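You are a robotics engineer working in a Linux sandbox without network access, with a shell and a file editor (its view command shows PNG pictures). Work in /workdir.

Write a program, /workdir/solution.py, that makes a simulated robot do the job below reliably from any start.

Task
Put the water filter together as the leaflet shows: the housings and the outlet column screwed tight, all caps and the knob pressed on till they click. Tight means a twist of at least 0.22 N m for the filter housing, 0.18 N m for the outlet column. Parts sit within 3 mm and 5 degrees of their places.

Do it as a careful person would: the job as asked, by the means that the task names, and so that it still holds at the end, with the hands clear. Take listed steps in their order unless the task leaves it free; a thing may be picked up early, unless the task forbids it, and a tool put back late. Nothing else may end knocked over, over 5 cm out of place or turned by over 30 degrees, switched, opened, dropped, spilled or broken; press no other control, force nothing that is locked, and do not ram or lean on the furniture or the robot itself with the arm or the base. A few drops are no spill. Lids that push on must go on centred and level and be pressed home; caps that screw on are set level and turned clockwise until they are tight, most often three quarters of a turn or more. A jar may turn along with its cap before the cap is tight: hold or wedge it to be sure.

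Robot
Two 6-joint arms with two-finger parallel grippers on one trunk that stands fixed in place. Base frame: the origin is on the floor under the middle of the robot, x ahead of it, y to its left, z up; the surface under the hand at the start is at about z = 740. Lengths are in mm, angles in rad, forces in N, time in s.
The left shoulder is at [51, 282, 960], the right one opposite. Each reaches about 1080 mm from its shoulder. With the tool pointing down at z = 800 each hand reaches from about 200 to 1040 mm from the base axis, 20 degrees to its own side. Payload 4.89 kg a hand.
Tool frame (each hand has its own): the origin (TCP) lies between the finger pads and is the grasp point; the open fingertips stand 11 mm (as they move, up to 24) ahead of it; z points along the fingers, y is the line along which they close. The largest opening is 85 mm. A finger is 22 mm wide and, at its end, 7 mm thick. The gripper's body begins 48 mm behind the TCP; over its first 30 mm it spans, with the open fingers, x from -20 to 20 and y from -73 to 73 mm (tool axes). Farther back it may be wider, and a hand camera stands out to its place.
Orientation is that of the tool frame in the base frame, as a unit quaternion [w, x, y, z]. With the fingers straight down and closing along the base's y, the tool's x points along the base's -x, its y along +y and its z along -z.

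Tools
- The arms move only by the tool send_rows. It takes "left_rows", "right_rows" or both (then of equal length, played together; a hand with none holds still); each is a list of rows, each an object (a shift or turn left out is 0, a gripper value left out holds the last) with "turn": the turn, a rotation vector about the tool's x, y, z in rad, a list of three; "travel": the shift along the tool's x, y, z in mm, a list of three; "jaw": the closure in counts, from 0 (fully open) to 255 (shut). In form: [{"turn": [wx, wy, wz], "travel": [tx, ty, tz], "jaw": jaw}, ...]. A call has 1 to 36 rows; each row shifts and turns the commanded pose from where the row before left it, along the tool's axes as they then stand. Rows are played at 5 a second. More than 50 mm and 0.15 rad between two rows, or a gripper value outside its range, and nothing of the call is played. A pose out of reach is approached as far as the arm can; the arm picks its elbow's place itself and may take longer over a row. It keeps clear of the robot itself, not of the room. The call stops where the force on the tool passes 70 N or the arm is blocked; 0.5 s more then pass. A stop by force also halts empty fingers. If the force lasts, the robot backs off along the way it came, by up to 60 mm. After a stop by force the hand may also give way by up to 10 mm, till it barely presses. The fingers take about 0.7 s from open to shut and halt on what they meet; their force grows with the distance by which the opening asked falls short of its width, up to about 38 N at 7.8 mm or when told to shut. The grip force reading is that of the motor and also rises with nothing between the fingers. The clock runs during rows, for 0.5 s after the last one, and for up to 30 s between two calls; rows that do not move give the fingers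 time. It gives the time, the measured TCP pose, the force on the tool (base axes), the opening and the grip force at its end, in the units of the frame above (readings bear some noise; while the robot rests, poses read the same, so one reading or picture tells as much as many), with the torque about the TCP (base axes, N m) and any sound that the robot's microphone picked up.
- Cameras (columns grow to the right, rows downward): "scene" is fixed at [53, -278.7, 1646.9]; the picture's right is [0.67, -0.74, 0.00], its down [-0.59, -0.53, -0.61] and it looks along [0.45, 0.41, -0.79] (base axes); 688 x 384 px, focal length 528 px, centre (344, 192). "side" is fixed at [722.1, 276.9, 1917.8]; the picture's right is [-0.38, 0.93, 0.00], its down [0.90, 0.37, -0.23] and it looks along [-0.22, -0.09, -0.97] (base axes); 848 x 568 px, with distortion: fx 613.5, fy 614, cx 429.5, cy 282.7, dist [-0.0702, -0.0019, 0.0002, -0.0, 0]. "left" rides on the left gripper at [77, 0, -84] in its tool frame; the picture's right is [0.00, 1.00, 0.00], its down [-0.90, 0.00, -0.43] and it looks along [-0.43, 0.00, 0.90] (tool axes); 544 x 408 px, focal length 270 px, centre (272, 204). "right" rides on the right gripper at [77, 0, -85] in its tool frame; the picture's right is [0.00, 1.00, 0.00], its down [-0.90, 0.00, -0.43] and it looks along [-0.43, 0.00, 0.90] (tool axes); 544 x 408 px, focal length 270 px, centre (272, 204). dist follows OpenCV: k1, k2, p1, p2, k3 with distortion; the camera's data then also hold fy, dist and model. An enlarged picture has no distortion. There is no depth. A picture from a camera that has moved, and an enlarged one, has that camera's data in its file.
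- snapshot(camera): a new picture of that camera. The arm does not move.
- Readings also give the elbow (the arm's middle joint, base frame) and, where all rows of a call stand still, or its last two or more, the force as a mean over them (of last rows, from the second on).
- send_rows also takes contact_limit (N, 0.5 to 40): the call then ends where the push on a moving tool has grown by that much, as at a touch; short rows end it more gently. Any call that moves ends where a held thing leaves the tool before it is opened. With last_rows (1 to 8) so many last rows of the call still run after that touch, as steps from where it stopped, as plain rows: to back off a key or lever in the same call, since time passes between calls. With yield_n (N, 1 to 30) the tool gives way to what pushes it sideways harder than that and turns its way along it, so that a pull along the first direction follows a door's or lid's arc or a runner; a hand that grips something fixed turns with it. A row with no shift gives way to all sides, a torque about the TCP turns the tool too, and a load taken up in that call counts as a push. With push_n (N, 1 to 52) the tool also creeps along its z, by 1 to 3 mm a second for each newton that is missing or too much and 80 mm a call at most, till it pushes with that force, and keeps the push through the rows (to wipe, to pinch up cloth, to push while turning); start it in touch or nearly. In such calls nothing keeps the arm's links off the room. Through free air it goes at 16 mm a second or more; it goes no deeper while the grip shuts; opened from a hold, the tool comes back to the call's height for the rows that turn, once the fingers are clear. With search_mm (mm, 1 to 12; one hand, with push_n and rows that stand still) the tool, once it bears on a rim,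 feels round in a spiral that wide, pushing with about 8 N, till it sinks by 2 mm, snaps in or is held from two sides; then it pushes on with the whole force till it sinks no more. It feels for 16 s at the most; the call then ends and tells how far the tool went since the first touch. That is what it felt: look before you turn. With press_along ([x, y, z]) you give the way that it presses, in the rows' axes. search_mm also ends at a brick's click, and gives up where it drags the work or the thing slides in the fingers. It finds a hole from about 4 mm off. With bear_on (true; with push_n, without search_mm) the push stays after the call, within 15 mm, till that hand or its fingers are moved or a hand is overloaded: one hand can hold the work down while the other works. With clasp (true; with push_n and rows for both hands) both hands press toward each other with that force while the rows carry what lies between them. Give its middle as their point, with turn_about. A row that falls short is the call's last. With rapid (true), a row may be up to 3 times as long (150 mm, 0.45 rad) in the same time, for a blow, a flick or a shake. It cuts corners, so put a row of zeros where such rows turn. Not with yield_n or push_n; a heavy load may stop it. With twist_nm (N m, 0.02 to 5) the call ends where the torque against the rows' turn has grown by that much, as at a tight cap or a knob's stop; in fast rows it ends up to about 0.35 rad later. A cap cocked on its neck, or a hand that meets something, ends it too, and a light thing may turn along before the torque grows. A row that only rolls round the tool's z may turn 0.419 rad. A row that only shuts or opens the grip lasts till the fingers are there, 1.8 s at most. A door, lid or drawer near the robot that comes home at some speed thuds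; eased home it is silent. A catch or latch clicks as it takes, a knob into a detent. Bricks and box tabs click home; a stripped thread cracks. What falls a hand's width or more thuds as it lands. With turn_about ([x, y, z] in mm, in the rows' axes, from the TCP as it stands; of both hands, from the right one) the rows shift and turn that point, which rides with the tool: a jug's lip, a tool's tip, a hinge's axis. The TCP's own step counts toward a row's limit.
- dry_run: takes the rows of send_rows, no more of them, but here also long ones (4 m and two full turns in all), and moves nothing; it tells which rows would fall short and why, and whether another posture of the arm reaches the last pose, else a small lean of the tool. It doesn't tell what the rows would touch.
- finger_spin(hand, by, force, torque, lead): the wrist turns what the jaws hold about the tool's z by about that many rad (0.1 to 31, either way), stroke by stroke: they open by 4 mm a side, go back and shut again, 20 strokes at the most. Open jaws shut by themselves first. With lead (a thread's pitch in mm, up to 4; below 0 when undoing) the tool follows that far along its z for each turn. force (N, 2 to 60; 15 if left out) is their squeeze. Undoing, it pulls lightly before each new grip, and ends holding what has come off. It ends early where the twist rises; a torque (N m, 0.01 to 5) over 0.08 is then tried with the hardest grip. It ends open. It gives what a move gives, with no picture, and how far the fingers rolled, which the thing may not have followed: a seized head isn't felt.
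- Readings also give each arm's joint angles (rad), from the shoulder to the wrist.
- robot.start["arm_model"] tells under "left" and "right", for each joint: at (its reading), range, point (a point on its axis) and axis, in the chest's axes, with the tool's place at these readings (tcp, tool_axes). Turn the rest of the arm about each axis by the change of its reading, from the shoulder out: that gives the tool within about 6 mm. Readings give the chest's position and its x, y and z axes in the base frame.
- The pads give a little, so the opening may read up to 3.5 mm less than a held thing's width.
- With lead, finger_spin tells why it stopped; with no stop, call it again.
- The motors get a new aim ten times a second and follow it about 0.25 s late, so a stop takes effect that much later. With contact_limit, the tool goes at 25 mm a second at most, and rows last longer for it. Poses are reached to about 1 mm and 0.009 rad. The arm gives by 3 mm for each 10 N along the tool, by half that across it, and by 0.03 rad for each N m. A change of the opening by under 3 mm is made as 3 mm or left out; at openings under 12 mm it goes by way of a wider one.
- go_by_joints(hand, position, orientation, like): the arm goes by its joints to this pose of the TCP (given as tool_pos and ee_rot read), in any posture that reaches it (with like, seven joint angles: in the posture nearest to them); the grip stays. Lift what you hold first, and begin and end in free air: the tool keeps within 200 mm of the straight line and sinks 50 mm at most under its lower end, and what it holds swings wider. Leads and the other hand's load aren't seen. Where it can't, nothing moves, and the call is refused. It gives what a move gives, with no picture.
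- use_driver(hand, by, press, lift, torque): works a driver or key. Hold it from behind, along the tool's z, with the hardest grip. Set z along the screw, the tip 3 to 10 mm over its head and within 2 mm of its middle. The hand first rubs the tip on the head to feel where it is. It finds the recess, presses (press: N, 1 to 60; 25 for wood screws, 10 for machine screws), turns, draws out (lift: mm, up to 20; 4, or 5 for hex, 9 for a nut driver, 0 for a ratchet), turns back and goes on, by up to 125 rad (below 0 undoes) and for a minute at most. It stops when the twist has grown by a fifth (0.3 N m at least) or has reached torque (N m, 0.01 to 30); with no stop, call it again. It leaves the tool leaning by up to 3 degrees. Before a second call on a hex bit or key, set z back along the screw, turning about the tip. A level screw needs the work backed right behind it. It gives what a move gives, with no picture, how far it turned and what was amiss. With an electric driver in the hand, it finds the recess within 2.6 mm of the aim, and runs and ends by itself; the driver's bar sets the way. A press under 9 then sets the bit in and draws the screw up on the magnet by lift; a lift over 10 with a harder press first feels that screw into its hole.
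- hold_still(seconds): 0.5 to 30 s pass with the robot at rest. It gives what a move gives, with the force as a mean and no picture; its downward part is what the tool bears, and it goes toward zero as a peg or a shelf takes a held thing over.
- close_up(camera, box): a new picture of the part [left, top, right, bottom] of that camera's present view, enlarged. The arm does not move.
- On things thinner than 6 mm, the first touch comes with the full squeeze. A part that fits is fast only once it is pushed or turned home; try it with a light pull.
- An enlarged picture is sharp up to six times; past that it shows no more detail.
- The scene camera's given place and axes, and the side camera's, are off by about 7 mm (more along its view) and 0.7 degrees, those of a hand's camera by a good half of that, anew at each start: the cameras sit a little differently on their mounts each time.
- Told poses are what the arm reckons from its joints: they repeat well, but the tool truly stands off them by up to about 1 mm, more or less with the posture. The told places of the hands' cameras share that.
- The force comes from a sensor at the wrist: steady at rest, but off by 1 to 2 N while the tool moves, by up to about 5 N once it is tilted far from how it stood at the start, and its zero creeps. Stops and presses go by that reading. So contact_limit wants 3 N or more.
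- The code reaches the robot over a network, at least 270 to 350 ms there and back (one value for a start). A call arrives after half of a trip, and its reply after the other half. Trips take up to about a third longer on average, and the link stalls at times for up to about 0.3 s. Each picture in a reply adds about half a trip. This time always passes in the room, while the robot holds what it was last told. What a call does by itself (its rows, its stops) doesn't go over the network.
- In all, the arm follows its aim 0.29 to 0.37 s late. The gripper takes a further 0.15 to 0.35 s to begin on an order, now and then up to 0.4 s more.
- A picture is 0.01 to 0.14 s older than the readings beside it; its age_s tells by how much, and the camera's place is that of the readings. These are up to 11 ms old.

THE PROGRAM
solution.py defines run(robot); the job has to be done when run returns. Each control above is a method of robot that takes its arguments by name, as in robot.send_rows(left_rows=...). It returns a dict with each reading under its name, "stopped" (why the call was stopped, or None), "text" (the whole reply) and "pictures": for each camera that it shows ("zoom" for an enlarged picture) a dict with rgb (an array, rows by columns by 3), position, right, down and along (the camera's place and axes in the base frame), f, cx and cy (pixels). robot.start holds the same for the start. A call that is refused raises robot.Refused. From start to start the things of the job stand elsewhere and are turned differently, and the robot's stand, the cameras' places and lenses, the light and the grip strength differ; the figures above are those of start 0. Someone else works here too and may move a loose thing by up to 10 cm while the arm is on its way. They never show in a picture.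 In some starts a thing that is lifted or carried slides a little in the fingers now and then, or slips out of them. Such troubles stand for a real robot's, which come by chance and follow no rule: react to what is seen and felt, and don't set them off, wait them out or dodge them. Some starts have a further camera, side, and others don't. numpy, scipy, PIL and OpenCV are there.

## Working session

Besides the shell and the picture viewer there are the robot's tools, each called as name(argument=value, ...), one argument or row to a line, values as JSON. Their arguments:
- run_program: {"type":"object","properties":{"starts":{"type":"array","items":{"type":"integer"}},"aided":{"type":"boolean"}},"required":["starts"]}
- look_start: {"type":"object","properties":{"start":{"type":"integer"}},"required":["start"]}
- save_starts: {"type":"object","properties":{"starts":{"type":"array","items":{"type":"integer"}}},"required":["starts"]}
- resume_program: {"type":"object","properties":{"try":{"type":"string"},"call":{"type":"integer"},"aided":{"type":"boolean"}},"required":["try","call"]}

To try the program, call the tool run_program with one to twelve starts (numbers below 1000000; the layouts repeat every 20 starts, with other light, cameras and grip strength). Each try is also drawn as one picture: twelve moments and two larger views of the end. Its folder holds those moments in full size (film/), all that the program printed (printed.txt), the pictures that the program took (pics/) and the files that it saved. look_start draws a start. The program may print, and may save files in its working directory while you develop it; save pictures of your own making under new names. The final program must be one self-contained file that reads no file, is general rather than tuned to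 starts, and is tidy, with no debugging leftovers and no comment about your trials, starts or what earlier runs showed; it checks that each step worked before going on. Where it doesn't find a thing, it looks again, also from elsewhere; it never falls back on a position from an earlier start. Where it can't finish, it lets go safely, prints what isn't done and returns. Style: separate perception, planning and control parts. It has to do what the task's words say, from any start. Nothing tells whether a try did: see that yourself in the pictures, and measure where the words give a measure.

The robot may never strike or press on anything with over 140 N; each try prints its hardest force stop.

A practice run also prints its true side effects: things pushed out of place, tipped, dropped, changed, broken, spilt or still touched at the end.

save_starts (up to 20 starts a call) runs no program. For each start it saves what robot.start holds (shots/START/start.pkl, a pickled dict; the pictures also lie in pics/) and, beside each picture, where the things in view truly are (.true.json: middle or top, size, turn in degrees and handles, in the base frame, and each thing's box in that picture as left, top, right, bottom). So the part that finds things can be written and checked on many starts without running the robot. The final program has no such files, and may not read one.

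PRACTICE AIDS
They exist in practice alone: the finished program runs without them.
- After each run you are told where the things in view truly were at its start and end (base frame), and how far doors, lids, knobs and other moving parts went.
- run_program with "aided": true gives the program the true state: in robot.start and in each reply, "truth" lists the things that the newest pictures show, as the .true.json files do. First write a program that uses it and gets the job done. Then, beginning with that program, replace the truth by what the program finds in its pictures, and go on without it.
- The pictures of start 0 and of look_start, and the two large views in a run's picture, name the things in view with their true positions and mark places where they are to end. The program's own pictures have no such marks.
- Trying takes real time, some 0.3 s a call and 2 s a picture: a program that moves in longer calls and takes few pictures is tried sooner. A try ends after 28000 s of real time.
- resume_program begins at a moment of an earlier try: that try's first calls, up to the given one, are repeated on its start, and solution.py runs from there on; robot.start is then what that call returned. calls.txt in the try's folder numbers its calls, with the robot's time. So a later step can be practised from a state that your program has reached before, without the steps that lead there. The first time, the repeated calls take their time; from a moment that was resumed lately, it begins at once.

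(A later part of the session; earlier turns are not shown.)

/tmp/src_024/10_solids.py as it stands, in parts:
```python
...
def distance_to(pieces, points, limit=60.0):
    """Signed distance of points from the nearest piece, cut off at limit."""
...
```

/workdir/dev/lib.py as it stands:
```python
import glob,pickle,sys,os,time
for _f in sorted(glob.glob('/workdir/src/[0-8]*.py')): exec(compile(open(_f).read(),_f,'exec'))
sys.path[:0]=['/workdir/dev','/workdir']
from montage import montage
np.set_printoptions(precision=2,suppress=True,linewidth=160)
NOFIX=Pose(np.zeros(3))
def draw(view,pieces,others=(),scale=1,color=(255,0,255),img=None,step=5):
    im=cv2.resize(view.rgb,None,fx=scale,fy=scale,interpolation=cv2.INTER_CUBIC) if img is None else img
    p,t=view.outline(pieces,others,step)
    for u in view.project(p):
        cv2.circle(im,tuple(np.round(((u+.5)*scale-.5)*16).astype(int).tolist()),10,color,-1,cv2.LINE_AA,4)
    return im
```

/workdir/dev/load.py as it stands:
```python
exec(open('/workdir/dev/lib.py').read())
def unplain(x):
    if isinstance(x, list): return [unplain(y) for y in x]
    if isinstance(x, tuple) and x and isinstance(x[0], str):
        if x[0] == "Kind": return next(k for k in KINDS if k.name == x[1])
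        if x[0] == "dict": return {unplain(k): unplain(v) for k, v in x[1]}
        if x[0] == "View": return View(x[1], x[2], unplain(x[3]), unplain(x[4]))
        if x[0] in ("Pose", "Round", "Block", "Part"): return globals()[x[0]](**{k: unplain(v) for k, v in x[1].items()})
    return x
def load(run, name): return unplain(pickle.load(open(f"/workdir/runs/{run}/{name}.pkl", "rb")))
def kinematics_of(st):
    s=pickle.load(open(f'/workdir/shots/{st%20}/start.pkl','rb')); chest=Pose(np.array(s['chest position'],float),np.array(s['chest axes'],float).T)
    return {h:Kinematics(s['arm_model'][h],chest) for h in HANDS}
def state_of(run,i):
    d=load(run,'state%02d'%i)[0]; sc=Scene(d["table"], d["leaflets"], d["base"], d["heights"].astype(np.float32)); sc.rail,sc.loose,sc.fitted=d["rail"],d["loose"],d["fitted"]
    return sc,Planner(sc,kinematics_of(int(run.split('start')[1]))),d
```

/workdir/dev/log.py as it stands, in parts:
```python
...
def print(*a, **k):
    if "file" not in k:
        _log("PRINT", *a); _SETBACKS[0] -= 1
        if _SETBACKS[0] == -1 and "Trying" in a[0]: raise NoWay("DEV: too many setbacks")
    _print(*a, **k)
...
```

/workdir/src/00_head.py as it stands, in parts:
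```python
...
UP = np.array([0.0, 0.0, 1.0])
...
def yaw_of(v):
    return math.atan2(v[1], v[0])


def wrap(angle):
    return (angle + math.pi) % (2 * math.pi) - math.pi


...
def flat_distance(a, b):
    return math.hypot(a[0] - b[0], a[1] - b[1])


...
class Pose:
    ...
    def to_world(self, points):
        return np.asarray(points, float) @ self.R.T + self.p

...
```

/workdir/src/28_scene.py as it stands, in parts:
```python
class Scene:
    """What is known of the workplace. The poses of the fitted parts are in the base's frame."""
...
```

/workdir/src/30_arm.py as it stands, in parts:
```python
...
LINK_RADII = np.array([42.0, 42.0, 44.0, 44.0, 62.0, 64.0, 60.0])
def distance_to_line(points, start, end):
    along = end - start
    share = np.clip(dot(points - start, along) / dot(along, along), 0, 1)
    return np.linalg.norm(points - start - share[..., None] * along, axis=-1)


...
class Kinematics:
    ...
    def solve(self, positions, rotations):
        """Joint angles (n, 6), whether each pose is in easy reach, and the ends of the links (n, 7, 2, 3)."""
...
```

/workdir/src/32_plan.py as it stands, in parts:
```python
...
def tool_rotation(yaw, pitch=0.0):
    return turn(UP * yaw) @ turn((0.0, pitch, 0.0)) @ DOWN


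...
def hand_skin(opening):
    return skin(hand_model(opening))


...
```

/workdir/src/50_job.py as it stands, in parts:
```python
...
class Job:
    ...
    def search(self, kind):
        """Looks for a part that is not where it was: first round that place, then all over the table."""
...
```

```bash
cd /workdir && grep -h "^c14[1-5] " runs/025_start13/all.txt | cut -c1-330; grep -h "would meet\|out of reach" runs/02[345]*/all.txt | cut -c1-330; sed -n 315,319p runs/025_start14/calls.txt | cut -c1-300; ls runs/025_start14/pics | sed -n 100,104p; cat runs/025_start13/printed.txt | tail -3
```

```text
c141 t262.0 real 418 send_rows left 1 {} aim [459.4  279.83 819.49] at [458.8, 279.9, 819.2] F [1.5, 0.6, -0.2] T [-0.09, 0.19, 0.0] open 6.3 34.5 {}
c142 t263.2 real 420 send_rows left 1 {} aim [459.47 280.14 819.61] at [458.7, 279.9, 819.2] F [1.0, 0.3, -0.5] T [-0.05, 0.13, -0.01] open 6.3 34.5 {}
c143 t264.4 real 422 send_rows left 1 {} aim [459.61 280.45 819.73] at [458.6, 280.9, 819.4] F [0.9, 0.6, -0.7] T [-0.11, 0.12, 0.0] open 6.3 33.8 {}
c144 t266.2 real 425 send_rows left 3 {'contact_limit': 7.0} aim [459.61 280.45 810.73] at [459.3, 281.0, 812.5] F [0.2, 0.0, 1.9] T [-0.04, 0.1, 0.0] open 6.3 33.9 {'stopped': 'stopped in row 3 (left hand): the force on the tool passed its limit at 70 N (the readings are from after the stop); the commanded pose is now the measu
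c145 t267.7 real 428 send_rows left 1 {} aim [459.3 281.  812.5] at [459.2, 281.0, 812.6] F [0.5, 0.3, -0.3] T [-0.05, 0.07, 0.01] open 14.0 0.0 {}
c194 t344.0 real 547 send_rows right 20 {} aim [218.1  354.72 856.7 ] at [237.9, 180.7, 905.9] F [-0.3, -0.8, 0.6] T [0.12, -0.06, 0.02] open 60.4 0.1 {'right hand out of reach, approached as far as the arm can': 'row 16 (row 16: the arm would meet the other arm; short by 7.0 mm and 0.0 rad)'}
c195 t345.8 real 551 send_rows right 5 {} aim [218.1  354.72 856.7 ] at [238.9, 182.7, 905.8] F [0.0, -2.1, 0.7] T [0.28, -0.01, 0.01] open 60.4 0.0 {'right hand out of reach, approached as far as the arm can': 'row 1 (row 1: the arm would meet the other arm; short by 35.0 mm and 0.035 rad)'}
c196 t347.5 real 553 send_rows right 5 {} aim [218.1  354.72 856.7 ] at [238.9, 182.7, 905.8] F [0.3, -1.8, 1.0] T [0.25, 0.03, 0.01] open 60.4 0.0 {'right hand out of reach, approached as far as the arm can': 'row 1 (row 1: the arm would meet the other arm; short by 36.0 mm and 0.035 rad)'}
c197 t349.4 real 557 send_rows right 5 {} aim [218.1  354.72 856.7 ] at [238.9, 182.7, 905.8] F [0.1, -1.7, 0.7] T [0.23, -0.01, 0.0] open 60.4 0.0 {'right hand out of reach, approached as far as the arm can': 'row 1 (row 1: the arm would meet the other arm; short by 36.0 mm and 0.035 rad)'}
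c198 t351.2 real 560 send_rows right 5 {} aim [218.1  354.72 856.7 ] at [238.9, 182.7, 905.8] F [0.2, -2.1, 0.7] T [0.29, 0.01, 0.02] open 60.4 0.1 {'right hand out of reach, approached as far as the arm can': 'row 1 (row 1: the arm would meet the other arm; short by 36.0 mm and 0.035 rad)'}
c109 t214.2 real 343 send_rows right 30 {} aim [276.06 390.73 829.74] at [307.8, 335.1, 848.0] F [0.0, 0.2, 0.7] T [-0.02, 0.0, -0.02] open 20.9 0.0 {'right hand out of reach, approached as far as the arm can': 'row 29 (row 29: the arm would meet the other arm; short by 31.0 mm and 0.017 rad)'}
c110 t216.8 real 346 send_rows right 2 {} aim [276.06 390.73 829.74] at [308.1, 335.0, 848.2] F [0.0, -0.2, 0.7] T [0.03, 0.0, -0.02] open 20.9 0.1 {'right hand out of reach, approached as far as the arm can': 'row 1 (row 1: the arm would meet the other arm; short by 33.0 mm and 0.035 rad)'}
c111 t219.4 real 350 send_rows right 2 {} aim [276.06 390.73 829.74] at [308.1, 335.0, 848.2] F [0.0, -0.1, 0.7] T [0.0, 0.0, -0.02] open 20.9 0.0 {'right hand out of reach, approached as far as the arm can': 'row 1 (row 1: the arm would meet the other arm; short by 33.0 mm and 0.035 rad)'}
c317 t597.5 real 1034 send_rows left 18 {} aim [363.   391.53 884.11] at [349.6, 379.7, 870.9] F [0.5, 1.1, -0.3] T [-0.14, 0.14, -0.04] open 56.6 40.7 {'left hand out of reach, approached as far as the arm can': "row 15 (row 15: the arm would meet the robot's body; short by 4.0 mm and 0.07 rad)"}
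c364 t750.3 real 1376 send_rows left 20 {} aim [432.17 462.17 884.11] at [428.1, 465.8, 877.5] F [0.2, 1.8, -3.1] T [-0.08, -0.12, -0.14] open 56.8 37.1 {'left hand out of reach, approached as far as the arm can': "row 19 (row 19: the arm would meet the robot's body; short by 4.0 mm and 0.087 rad)"}
c308 t596.9 real 1009 send_rows left 18 {} aim [468.09 469.34 821.28] at [442.5, 414.1, 859.0] F [-1.3, 1.3, 1.9] T [-0.15, -0.03, -0.1] open 77.5 0.1 {'left hand out of reach, approached as far as the arm can': "row 12 (row 12: the arm would meet the robot's body; short by 7.0 mm and 0.017 rad)"}
c315 t615.1 real 1030 send_rows left 3 {} aim [467.63 469.35 821.56] at [468.4, 468.6, 808.1] F [-1.9, 1.7, 1.5] T [-0.2, -0.07, -0.21] open 47.6 8.3 {'stopped': 'stopped in row 3 (left hand): the held thing left the tool; the commanded pose is now the measured one', 'left hand out of reach, approached as far as the arm can': "r
315 591.9 s send_rows
316 593.5 s send_rows
317 597.5 s send_rows
318 597.8 s close_up
319 601.0 s send_rows
171_zoom.png
178_zoom.json
178_zoom.png
179_zoom.json
179_zoom.png
Trying again: the spout does not go on.
The filter is put together.
calls 680 clock 1698.5 real 3422
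```

```bash
cd /workdir && grep -h "STAGE" runs/025_start14/log.txt runs/025_start16/log.txt | cut -c1-200; sed -n 138,152p runs/025_start19/log.txt | cut -c1-420; cat runs/025_start19/pics/000_left.json | head -c 600
```

```text
c308 t577 housing -100.0 left STAGE [301. 336. 773.] 6/45 77.0 -> [363. 392. 836.] 60/-45 cost 0.5 real 1006
c348 t749 housing -14.0 left STAGE [252. 447. 773.] 45/35 77.0 -> [294. 391. 834.] 75/-55 cost 0.9 real 1444
c368 t793 housing -14.0 left STAGE [284. 380. 772.] -104/55 77.0 -> [295. 392. 839.] 90/-35 cost 1.1 real 1518
c401 t963 housing 72.0 left STAGE [338. 545. 774.] 52/0 77.0 -> [431. 395. 774.] -180/-0 cost 1.0 real 1973
c414 t994 housing 72.0 left STAGE [439. 394. 773.] 0/45 77.0 -> [398. 392. 836.] 60/-45 cost 0.1 real 2017
c315 t555 housing -100.0 left STAGE [667. 468. 773.] -38/35 77.0 -> [641. 499. 834.] 15/-55 cost 0.6 real 942
c323 t572 housing -100.0 left STAGE [462. 551. 773.] -27/-34 77.0 -> [544. 466. 834.] 15/55 cost 2.1 real 967
c357 t733 housing -14.0 left STAGE [392. 493. 772.] -25/45 77.0 -> [432. 462. 836.] 45/-45 cost 0.1 real 1350
c395 t898 housing 72.0 left STAGE [717. 512. 774.] -27/0 77.0 -> [641. 500. 774.] 0/-0 cost 0.1 real 1773
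c409 t926 housing 72.0 left STAGE [651. 501. 772.] 0/45 77.0 -> [606. 499. 836.] 15/-45 cost 0.0 real 1812
c411 t928 housing 72.0 left STAGE [652. 510. 773.] -1/45 77.0 -> [606. 499. 836.] 15/-45 cost 0.0 real 1817
c308 t597 housing -100.0 left STAGE [468. 469. 773.] -178/35 77.0 -> [501. 463. 834.] 30/-55 cost 1.3 real 1010
c310 t605    sight v049 [561.79 473.27 768.74] d [-0.08  0.6   0.08] dyaw 0.4 sup 0.61 scale 1.004
c315 t615       send_rows {} {'stopped': 'stopped in row 3 (left hand): the held thing left the tool; the commanded pose is now the measured one', 'left hand out of reach, approached as far as the arm can': "row 3 (row 3: the arm would meet the robot's body; short by 13.0 mm and 0.0 rad)"} [468.4, 468.6, 808.1] F [-1.9, 1.7, 1.5] open 47.6
c315 t615 PRINT Trying again: the housing has slipped out.
c321 t627    find housing [([509.0, 466.0, 769.0], 1.6, 0.55)]
c321 t627 housing -100.0 left STAGE [473. 468. 773.] 178/35 77.0 -> [501. 463. 834.] 30/-55 cost 1.3 real 1050
c323 t637    sight v050 [566.42 464.6  768.73] d [0.08 0.58 0.14] dyaw 0.1 sup 0.57 scale 1.006
c327 t646    take True 56.1 41.7
c329 t653    held  v051 d [ 2.42 -1.07  0.89] turn [0.68 0.1  0.  ] sup 0.65 scale 1.000
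c332 t661       send_rows {'contact_limit': 5.0} {'stopped': 'touch'} [500.6, 463.0, 835.9] F [-0.5, 2.6, 2.6] open 56.1
c334 t664 housing -100.0 left  [505. 464. 847.] 30/0 77.0 -> [529. 294. 885.] 0/0 cost 0.0 real 1103
c336 t667    sight v052 [504.23 463.82 739.81] d [-0.5  -0.62  0.04] dyaw 0.0 sup 0.63 scale 1.002
c340 t676    take True 56.1 42.9
c342 t680    held  v053 d [-0.39 -0.39 -0.27] turn [ 0.15 -0.22 -0.  ] sup 0.71 scale 1.004
c343 t680    guide v054 d [0.04 0.92 0.09] alone [0. 0. 0.] sup 0.53 scale 1.004
{"position": [458.6, 307.6, 1136.0], "right": [-0.0002, 1.0, -0.0005], "down": [0.9027, 0.0005, 0.4302], "along": [0.4302, -0.0004, -0.9027], "f": 270.5, "cx": 272.0, "cy": 204.0, "age_s": 0.056}
```

```bash
cd /workdir && cat > /tmp/q.py <<'EOF'
exec(open('/workdir/dev/load.py').read())
import re
def rot(y,p): return tool_rotation(math.radians(y),math.radians(p))
print(Pose(np.zeros(3),rot(30,35)).R, math.degrees(math.asin(rot(30,35)[2,0])), math.degrees(wrap(yaw_of(rot(30,35)[:,1])-math.pi/2)))
def info(st,hand,p,y,pt,tag):
    K=kinematics_of(st)[hand]; R=rot(y,pt); p=np.array(p,float)
    j,e,L=K.solve(p[None],R[None]); L=L[0]; c=p-K.setback*R[:,2]
    pts=Pose(p,R).to_world(hand_skin(57))
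    col=Scene.ROBOT_STAND
    sp=L[:,:1]+np.linspace(0,1,9)[:,None]*(L[:,1:]-L[:,:1])
    d=[ (distance_to(col,sp[i],300).min()-LINK_RADII[i]).round() for i in range(3)]
    up=[ (min(distance_to_line(sp[i],L[k,0],L[k,1]).min()-LINK_RADII[k] for k in (5,6))-LINK_RADII[i]).round() for i in range(3)]
    print(tag,st,p,y,pt,'away %.0f z %.0f'%(flat_distance(c,K.points[0]),c[2]),'j',j[0],'hand-stand %.0f'%distance_to(col,pts,300).min(),'links-stand',d,'links-upper',up)
    return flat_distance(c,K.points[0])
info(14,'left',(349.6,379.7,870.9),48,-25,'BAD')
info(16,'left',(428.1,465.8,877.5),40,-39,'BAD')
info(19,'left',(442.5,414.1,859.0),2,-23,'BAD')
info(19,'left',(468.4,468.6,808.1),-178,35,'BAD')
for f in sorted(glob.glob('/workdir/runs/02[45]*/log.txt')):
    st=int(f.split('start')[1].split('/')[0])
    for l in open(f):
        m=re.search(r'(left|right) (STAGE)? \[(.*?)\] (-?\d+)/(-?\d+) \S+ -> \[(.*?)\] (-?\d+)/(-?\d+)',l)
        if m:
            for p,y,pt in (m.group(3,4,5),m.group(6,7,8)):
                p=np.array(p.split(),float)+UP*48; K=kinematics_of(st)[m.group(1)]
                c=p-K.setback*rot(int(y),int(pt))[:,2]
                if flat_distance(c,K.points[0])<262 and abs(int(pt))>15: info(st,m.group(1),p,int(y),int(pt),'   ')
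EOF
python3 /tmp/q.py
```

```text
[[-0.71 -0.5  -0.5 ]
 [-0.41  0.87 -0.29]
 [ 0.57  0.   -0.82]] 35.0 29.999999999999993
BAD 14 [349.6 379.7 870.9] 48 -25 away 250 z 1090 j [-0.08 -0.3   2.78  2.8   1.86  0.71] hand-stand 126 links-stand [np.float64(138.0), np.float64(47.0), np.float64(5.0)] links-upper [np.float64(136.0), np.float64(13.0), np.float64(36.0)]
BAD 16 [428.1 465.8 877.5] 40 -39 away 257 z 1066 j [-0.34  0.09  2.79  3.53  1.79  0.28] hand-stand 165 links-stand [np.float64(138.0), np.float64(61.0), np.float64(19.0)] links-upper [np.float64(91.0), np.float64(14.0), np.float64(31.0)]
BAD 19 [442.5 414.1 859. ] 2 -23 away 288 z 1082 j [-0.45 -0.09  2.7   2.98  1.41 -0.39] hand-stand 167 links-stand [np.float64(174.0), np.float64(75.0), np.float64(43.0)] links-upper [np.float64(156.0), np.float64(43.0), np.float64(65.0)]
BAD 19 [468.4 468.6 808.1] -178 35 away 273 z 1006 j [-0.67  0.42  2.78  3.71  1.22  2.6 ] hand-stand 199 links-stand [np.float64(141.0), np.float64(68.0), np.float64(31.0)] links-upper [np.float64(79.0), np.float64(22.0), np.float64(35.0)]
    12 [403. 461. 821.] 52 -44 away 256 z 995 j [-0.19  0.57  2.81  4.01  2.05  0.57] hand-stand 134 links-stand [np.float64(134.0), np.float64(60.0), np.float64(18.0)] links-upper [np.float64(42.0), np.float64(17.0), np.float64(24.0)]
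    13 [467. 533. 884.] 30 -45 away 260 z 1055 j [-0.65  0.24  2.77  3.79  1.48 -0.09] hand-stand 188 links-stand [np.float64(132.0), np.float64(72.0), np.float64(32.0)] links-upper [np.float64(71.0), np.float64(27.0), np.float64(38.0)]
    13 [467. 533. 884.] 30 -45 away 260 z 1055 j [-0.65  0.24  2.77  3.79  1.48 -0.09] hand-stand 188 links-stand [np.float64(132.0), np.float64(72.0), np.float64(32.0)] links-upper [np.float64(71.0), np.float64(27.0), np.float64(38.0)]
    17 [466. 428. 882.] 30 -55 away 251 z 1021 j [-0.19  0.52  2.77  4.23  1.84  0.2 ] hand-stand 172 links-stand [np.float64(121.0), np.float64(75.0), np.float64(33.0)] links-upper [np.float64(28.0), np.float64(38.0), np.float64(38.0)]
```

```bash
cd /workdir && cat > /tmp/q.py <<'EOF'
exec(open('/workdir/dev/load.py').read())
import re
def rot(y,p): return tool_rotation(math.radians(y),math.radians(p))
print(kinematics_of(0)['left'].range, [np.linalg.norm(l) for l in kinematics_of(0)['left'].limbs], kinematics_of(0)['left'].setback)
out=[]
for f in sorted(glob.glob('/workdir/runs/02[45]*/log.txt')):
    st=int(f.split('start')[1].split('/')[0]); KK=kinematics_of(st)
    for l in open(f):
        m=re.search(r't\d+ (.*?) -?\d+.0 (left|right) (STAGE)? \[(.*?)\] (-?\d+)/(-?\d+) \S+ -> \[(.*?)\] (-?\d+)/(-?\d+)',l)
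        if m:
            for p,y,pt in (m.group(4,5,6),m.group(7,8,9)):
                p=np.array(p.split(),float); K=KK[m.group(2)]
                j=K.solve(np.array([p,p+UP*48]),np.array([rot(int(y),int(pt))]*2))[0]
                out.append((j[:,2].max().round(2),f[14:25],m.group(1),m.group(2),p,y,pt,j[1].round(1)))
out.sort(key=lambda o:-o[0])
for o in out[:34]: print(*o)
EOF
python3 /tmp/q.py
```

```text
[[-2.97  2.97]
 [-1.66  1.95]
 [ 0.03  2.86]
 [-1.15  4.76]
 [-2.97  2.97]
 [-3.05  3.05]] [np.float64(424.962432257849), np.float64(391.9989921121437)] 242.03253000000012
2.81 025_start12 housing left [403. 461. 773.] 52 -44 [-0.2  0.6  2.8  4.   2.   0.6]
2.8 025_start13 inlet cap left [330. 432. 765.] -180 0 [-0.6 -0.2  2.7  2.5  1.6  2.6]
2.78 024_start7/ seal left [310. 310. 782.] -15 0 [-0.1 -0.3  2.7  2.4  1.6 -0.4]
2.78 025_start13 seal left [322. 346. 783.] -30 0 [-0.2 -0.3  2.7  2.4  1.6 -0.8]
2.78 025_start14 housing left [363. 392. 836.] 60 -45 [ 0.2 -0.   2.7  3.1  2.3  1.1]
2.78 025_start15 housing left [363. 392. 836.] 60 -45 [ 0.2 -0.   2.7  3.1  2.3  1.1]
2.78 025_start16 housing left [432. 462. 836.] 45 -45 [-0.2  0.2  2.8  3.7  2.   0.4]
2.78 025_start19 housing left [468. 469. 773.] 2 -35 [-0.7  0.3  2.8  3.6  1.2 -0.5]
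2.78 025_start19 housing left [468. 469. 773.] -178 35 [-0.7  0.3  2.8  3.6  1.2  2.6]
2.78 025_start7/ seal left [310. 311. 783.] -15 0 [-0.1 -0.3  2.7  2.4  1.6 -0.4]
2.77 024_start4/ seal left [324. 346. 782.] -75 0 [-0.2 -0.3  2.7  2.4  1.6 -1.5]
2.77 025_start13 sediment cartridge left [215. 280. 809.] -45 11 [ 0.2 -0.5  2.7  2.   1.7 -0.6]
2.77 025_start13 sediment cartridge left [228. 218. 809.] -15 0 [ 0.3 -0.4  2.7  2.3  1.6  0.1]
2.77 025_start13 resin cartridge left [264. 466. 808.] 30 11 [-0.8 -0.5  2.7  2.   1.6 -0.3]
2.77 025_start13 housing left [295. 460. 834.] 90 -55 [ 0.1 -0.1  2.7  2.5  2.5  1.7]
2.77 025_start13 housing left [467. 533. 836.] 30 -45 [-0.6  0.2  2.8  3.8  1.5 -0.1]
2.77 025_start13 housing left [467. 533. 836.] 30 -45 [-0.6  0.2  2.8  3.8  1.5 -0.1]
2.77 025_start17 housing left [466. 428. 834.] 30 -55 [-0.2  0.5  2.8  4.2  1.8  0.2]
2.77 025_start17 housing left [467. 463. 836.] 30 -45 [-0.4  0.2  2.8  3.8  1.7  0.1]
2.77 025_start17 housing left [467. 463. 836.] 30 -45 [-0.4  0.2  2.8  3.8  1.7  0.1]
2.77 025_start7/ seal left [311. 310. 782.] -15 0 [-0.1 -0.3  2.7  2.4  1.6 -0.4]
2.76 024_start1/ sediment cartridge left [324. 416. 809.] 30 0 [-0.5 -0.4  2.7  2.3  1.6  0. ]
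2.76 024_start4/ seal left [301. 278. 782.] 0 0 [ 0.  -0.3  2.7  2.4  1.6  0. ]
2.76 025_start12 resin cartridge left [323. 469. 808.] 45 0 [-0.7 -0.4  2.7  2.3  1.6  0.1]
2.76 025_start12 housing left [410. 648. 773.] 28 -35 [-1.1  0.3  2.8  3.6  1.2 -0.5]
2.76 025_start14 housing left [294. 391. 834.] 75 -55 [ 0.4 -0.1  2.7  2.5  2.5  1.8]
2.76 025_start17 seal left [302. 284. 781.] 0 0 [ 0.  -0.3  2.7  2.4  1.6  0. ]
2.76 025_start19 housing left [473. 468. 773.] 178 35 [-0.7  0.3  2.8  3.6  1.2  2.5]
2.76 025_start19 housing left [398. 461. 834.] 60 -55 [-0.   0.4  2.8  3.8  2.4  0.8]
2.76 025_start7/ seal left [315. 310. 783.] -30 0 [-0.1 -0.3  2.7  2.4  1.6 -0.6]
2.75 024_start1/ housing left [432. 427. 836.] 45 -45 [-0.1  0.2  2.7  3.6  2.   0.5]
2.75 025_start12 sediment cartridge left [327. 389. 808.] 30 0 [-0.4 -0.4  2.7  2.3  1.6  0.1]
2.75 025_start13 resin cartridge left [447. 477. 766.] 144 45 [-1.   0.2  2.7  2.8  0.8  1.4]
2.75 025_start14 housing left [296. 396. 847.] 30 0 [-0.5 -0.7  2.7  2.   1.6  0. ]
```

```bash
cd /workdir && awk '/STEP 1 /,/STEP 4 /' runs/025_start17/log.txt | cut -c1-175 | head -90
```

```text
c67 t126 ==== STEP 1 seal real 211 cpu 20 rss 432
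c67 t126 seal -100.0 left  [313. 195. 781.] -15/0 20.4 -> [460. 295. 798.] 0/0 cost 1.9 real 214
c69 t131    sight v004 [305.38 169.64 755.31] d [-0.4  -0.07  0.24] dyaw 0.0 sup 0.94 scale 1.010
c74 t140    take True 6.5 32.8
c76 t142    held  v005 d [ 0.09  0.8  -0.52] turn [-0.08 -0.58  0.67] sup 0.90 scale 1.009
c77 t142    guide v006 d [0.23 0.04 0.01] alone [0. 0. 0.] sup 0.66 scale 1.000
c83 t152       send_rows {'contact_limit': 7.0} {'stopped': 'touch'} [460.1, 294.0, 813.4] F [0.1, -0.3, 1.0] open 6.5
c83 t152    insert True foot 47.8 rest 47.0
c87 t156    seated v007 d [ 0.07 -0.46  0.32] turn [-0.16  0.06  0.  ] sup 0.76 scale 1.001
c87 t156 ==== STEP 2 seal real 261 cpu 24 rss 432
c87 t156 seal -14.0 left  [302. 284. 781.] 0/0 20.4 -> [471. 208. 798.] -15/0 cost 2.0 real 262
c89 t161    sight v008 [301.6  257.86 755.15] d [-0.27  0.03  0.26] dyaw 0.0 sup 0.95 scale 1.011
c93 t169    take True 6.5 33.5
c95 t172    held  v009 d [ 0.24  1.48 -3.07] turn [ 1.1   8.38 -1.29] sup 0.84 scale 1.003
c96 t172    guide v010 d [-0.21 -0.03  0.  ] alone [0. 0. 0.] sup 0.70 scale 1.000
c104 t185       send_rows {'contact_limit': 7.0} {'stopped': 'touch'} [467.6, 206.6, 814.8] F [0.0, 0.2, 1.1] open 6.5
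c104 t185    insert False foot 51.2 rest 47.0
c105 t186 PRINT Trying again: the seal does not go on.
c106 t186    held  v011 d [ 0.1   1.03 -3.26] turn [ 1.14  8.45 -1.29] sup 0.89 scale 1.002
c108 t194    held  v012 d [ 0.71  0.23 -3.22] turn [ 1.16  8.48 -0.99] sup 0.88 scale 1.001
c111 t200       send_rows {'contact_limit': 5.0} {'stopped': 'touch'} [298.0, 369.8, 765.8] F [0.3, 0.4, 0.0] open 6.5
c113 t204 seal -14.0 left  [323. 104. 781.] -30/0 20.4 -> [471. 208. 798.] -15/0 cost 2.0 real 343
c115 t213    sight v013 [309.11  81.7  755.14] d [-0.37  0.1   0.27] dyaw 0.0 sup 0.97 scale 1.011
c119 t221    take True 6.5 33.1
c121 t223    held  v014 d [-0.48  1.6  -0.55] turn [ 0.52 -4.48  3.07] sup 0.92 scale 1.012
c122 t223    guide v015 d [-0.1   0.01 -0.02] alone [0. 0. 0.] sup 0.70 scale 0.999
c128 t233       send_rows {'contact_limit': 7.0} {'stopped': 'touch'} [472.4, 205.5, 814.2] F [0.0, -0.1, 1.5] open 6.5
c128 t233    insert True foot 48.1 rest 47.0
c132 t238    seated v016 d [-0.36  0.    0.19] turn [-0.14 -0.11 -0.  ] sup 0.75 scale 1.004
c132 t238 ==== STEP 3 seal real 397 cpu 32 rss 432
c132 t238 seal 72.0 left  [311. 417. 767.] -30/11 20.4 -> [478. 121. 799.] -15/11 cost 3.5 real 399
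c134 t242    sight v017 [295.18 394.89 740.09] d [-0.83 -0.39  0.09] dyaw -0.0 sup 0.96 scale 1.004
c139 t252    take True 5.1 31.7
c139 t252 PRINT Trying again: the seal does not go on.
c140 t252    held  v018 d [-2.62  0.68 -0.27] turn [-0.59 -2.95 -2.46] sup 0.93 scale 1.003
c142 t254    held  v019 d [-1.98  1.07  0.17] turn [-1.08 -3.3  -0.76] sup 0.91 scale 1.002
c145 t260       send_rows {'contact_limit': 5.0} {'stopped': 'touch'} [310.9, 414.7, 766.5] F [0.0, 0.6, 0.4] open 5.1
c147 t264 seal 72.0 left  [311. 416. 767.] -30/11 20.4 -> [478. 121. 799.] -15/11 cost 3.5 real 436
c149 t266    sight v020 [295.94 393.37 740.11] d [ 0.79 -0.99  0.11] dyaw 0.0 sup 0.97 scale 1.005
c153 t274    take True 5.1 31.1
c153 t274 PRINT Trying again: the seal does not go on.
c154 t274    held  v021 d [-3.37  0.55 -0.54] turn [-0.15 -4.2  -2.76] sup 0.91 scale 1.002
c156 t278    held  v022 d [-3.84  0.4  -0.85] turn [ 0.31 -4.45 -3.49] sup 0.91 scale 1.003
c159 t285       send_rows {'contact_limit': 5.0} {'stopped': 'touch'} [278.6, 414.3, 766.2] F [0.8, 0.8, -0.1] open 5.1
c161 t288 seal 72.0 left  [311. 416. 767.] -30/11 20.4 -> [478. 121. 799.] -15/11 cost 3.5 real 475
c163 t292    sight v023 [295.4  394.57 740.09] d [-0.03  0.17  0.09] dyaw 0.0 sup 0.98 scale 1.004
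c167 t300    take True 4.0 30.1
c167 t300 PRINT Trying again: the seal does not go on.
c168 t300    held  v024 d [-4.16  1.47 -0.11] turn [-1.84 -2.03 -6.38] sup 0.87 scale 1.005
c170 t302    held  v025 d [-3.77  1.65 -1.26] turn [-4.11 -2.87 -1.3 ] sup 0.92 scale 0.999
c173 t309       send_rows {'contact_limit': 5.0} {'stopped': 'touch'} [312.4, 416.2, 766.7] F [0.6, -1.2, 4.3] open 4.0
c175 t312 seal 72.0 left  [312. 416. 767.] -30/11 20.4 -> [478. 121. 799.] -15/11 cost 3.5 real 511
c177 t315    sight v026 [296.17 394.44 740.1 ] d [-0.26 -0.68  0.1 ] dyaw -0.0 sup 0.97 scale 1.005
c181 t323    take True 4.4 30.6
c181 t323 PRINT Trying again: the seal does not go on.
c182 t323    held  v027 d [-2.93  0.84 -0.32] turn [ 0.23 -2.73 -3.12] sup 0.91 scale 1.001
c184 t325    held  v028 d [-3.07  0.6  -0.25] turn [ 0.38 -2.86 -3.26] sup 0.91 scale 0.998
c187 t332       send_rows {'contact_limit': 5.0} {'stopped': 'touch'} [309.6, 415.7, 766.9] F [0.2, 0.3, -0.2] open 4.4
c189 t335 seal 72.0 left  [310. 416. 767.] -30/11 20.4 -> [478. 121. 799.] -15/11 cost 3.5 real 545
c191 t338    sight v029 [295.16 394.48 740.1 ] d [ 0.33 -0.08  0.1 ] dyaw -0.0 sup 0.97 scale 1.005
c196 t347    take True 4.8 31.1
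c196 t347 PRINT Trying again: the seal does not go on.
c197 t347    held  v030 d [-1.92  0.92  0.05] turn [-0.47 -2.76 -1.15] sup 0.93 scale 1.001
c199 t349    held  v031 d [-2.11  1.07 -0.07] turn [-0.51 -2.87 -1.44] sup 0.91 scale 1.002
c202 t356       send_rows {'contact_limit': 5.0} {'stopped': 'touch'} [310.2, 415.6, 766.5] F [0.7, -0.7, 1.1] open 4.8
c204 t359 seal 72.0 left  [311. 416. 767.] -30/11 20.4 -> [478. 121. 799.] -15/11 cost 3.5 real 579
c206 t362    sight v032 [295.81 394.28 740.1 ] d [ 0.28 -0.39  0.1 ] dyaw 0.0 sup 0.97 scale 1.004
c210 t370    take True 5.1 30.7
c212 t372    held  v033 d [-2.76  0.72 -1.04] turn [ 0.87 -3.62 -2.07] sup 0.92 scale 1.007
c213 t372    guide v034 d [ 0.   -0.04  0.05] alone [0. 0. 0.] sup 0.68 scale 1.001
c216 t379       send_rows {'contact_limit': 7.0} {'stopped': 'touch'} [476.3, 120.8, 815.3] F [0.3, 0.7, 1.3] open 5.1
c216 t379    insert True foot 48.8 rest 47.0
c220 t384    seated v035 d [-0.54 -0.22 -0.05] turn [-3.72 -4.98  0.  ] sup 0.87 scale 0.999
c222 t390       send_rows {'contact_limit': 5.0} {'stopped': 'touch'} [497.9, 74.9, 800.9] F [0.8, -0.1, 0.5] open 0.0
c223 t393       send_rows {'push_n': 14.0} {} [498.1, 74.8, 800.6] F [-0.2, 0.8, 13.9] open 0.0
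c225 t396       send_rows {'contact_limit': 5.0} {'stopped': 'touch'} [497.9, 74.9, 800.9] F [0.9, 0.3, 0.5] open 0.0
c226 t397    press -0.2 14.0 
c226 t397 ==== STEP 4 riser pipe real 637 cpu 48 rss 432
```

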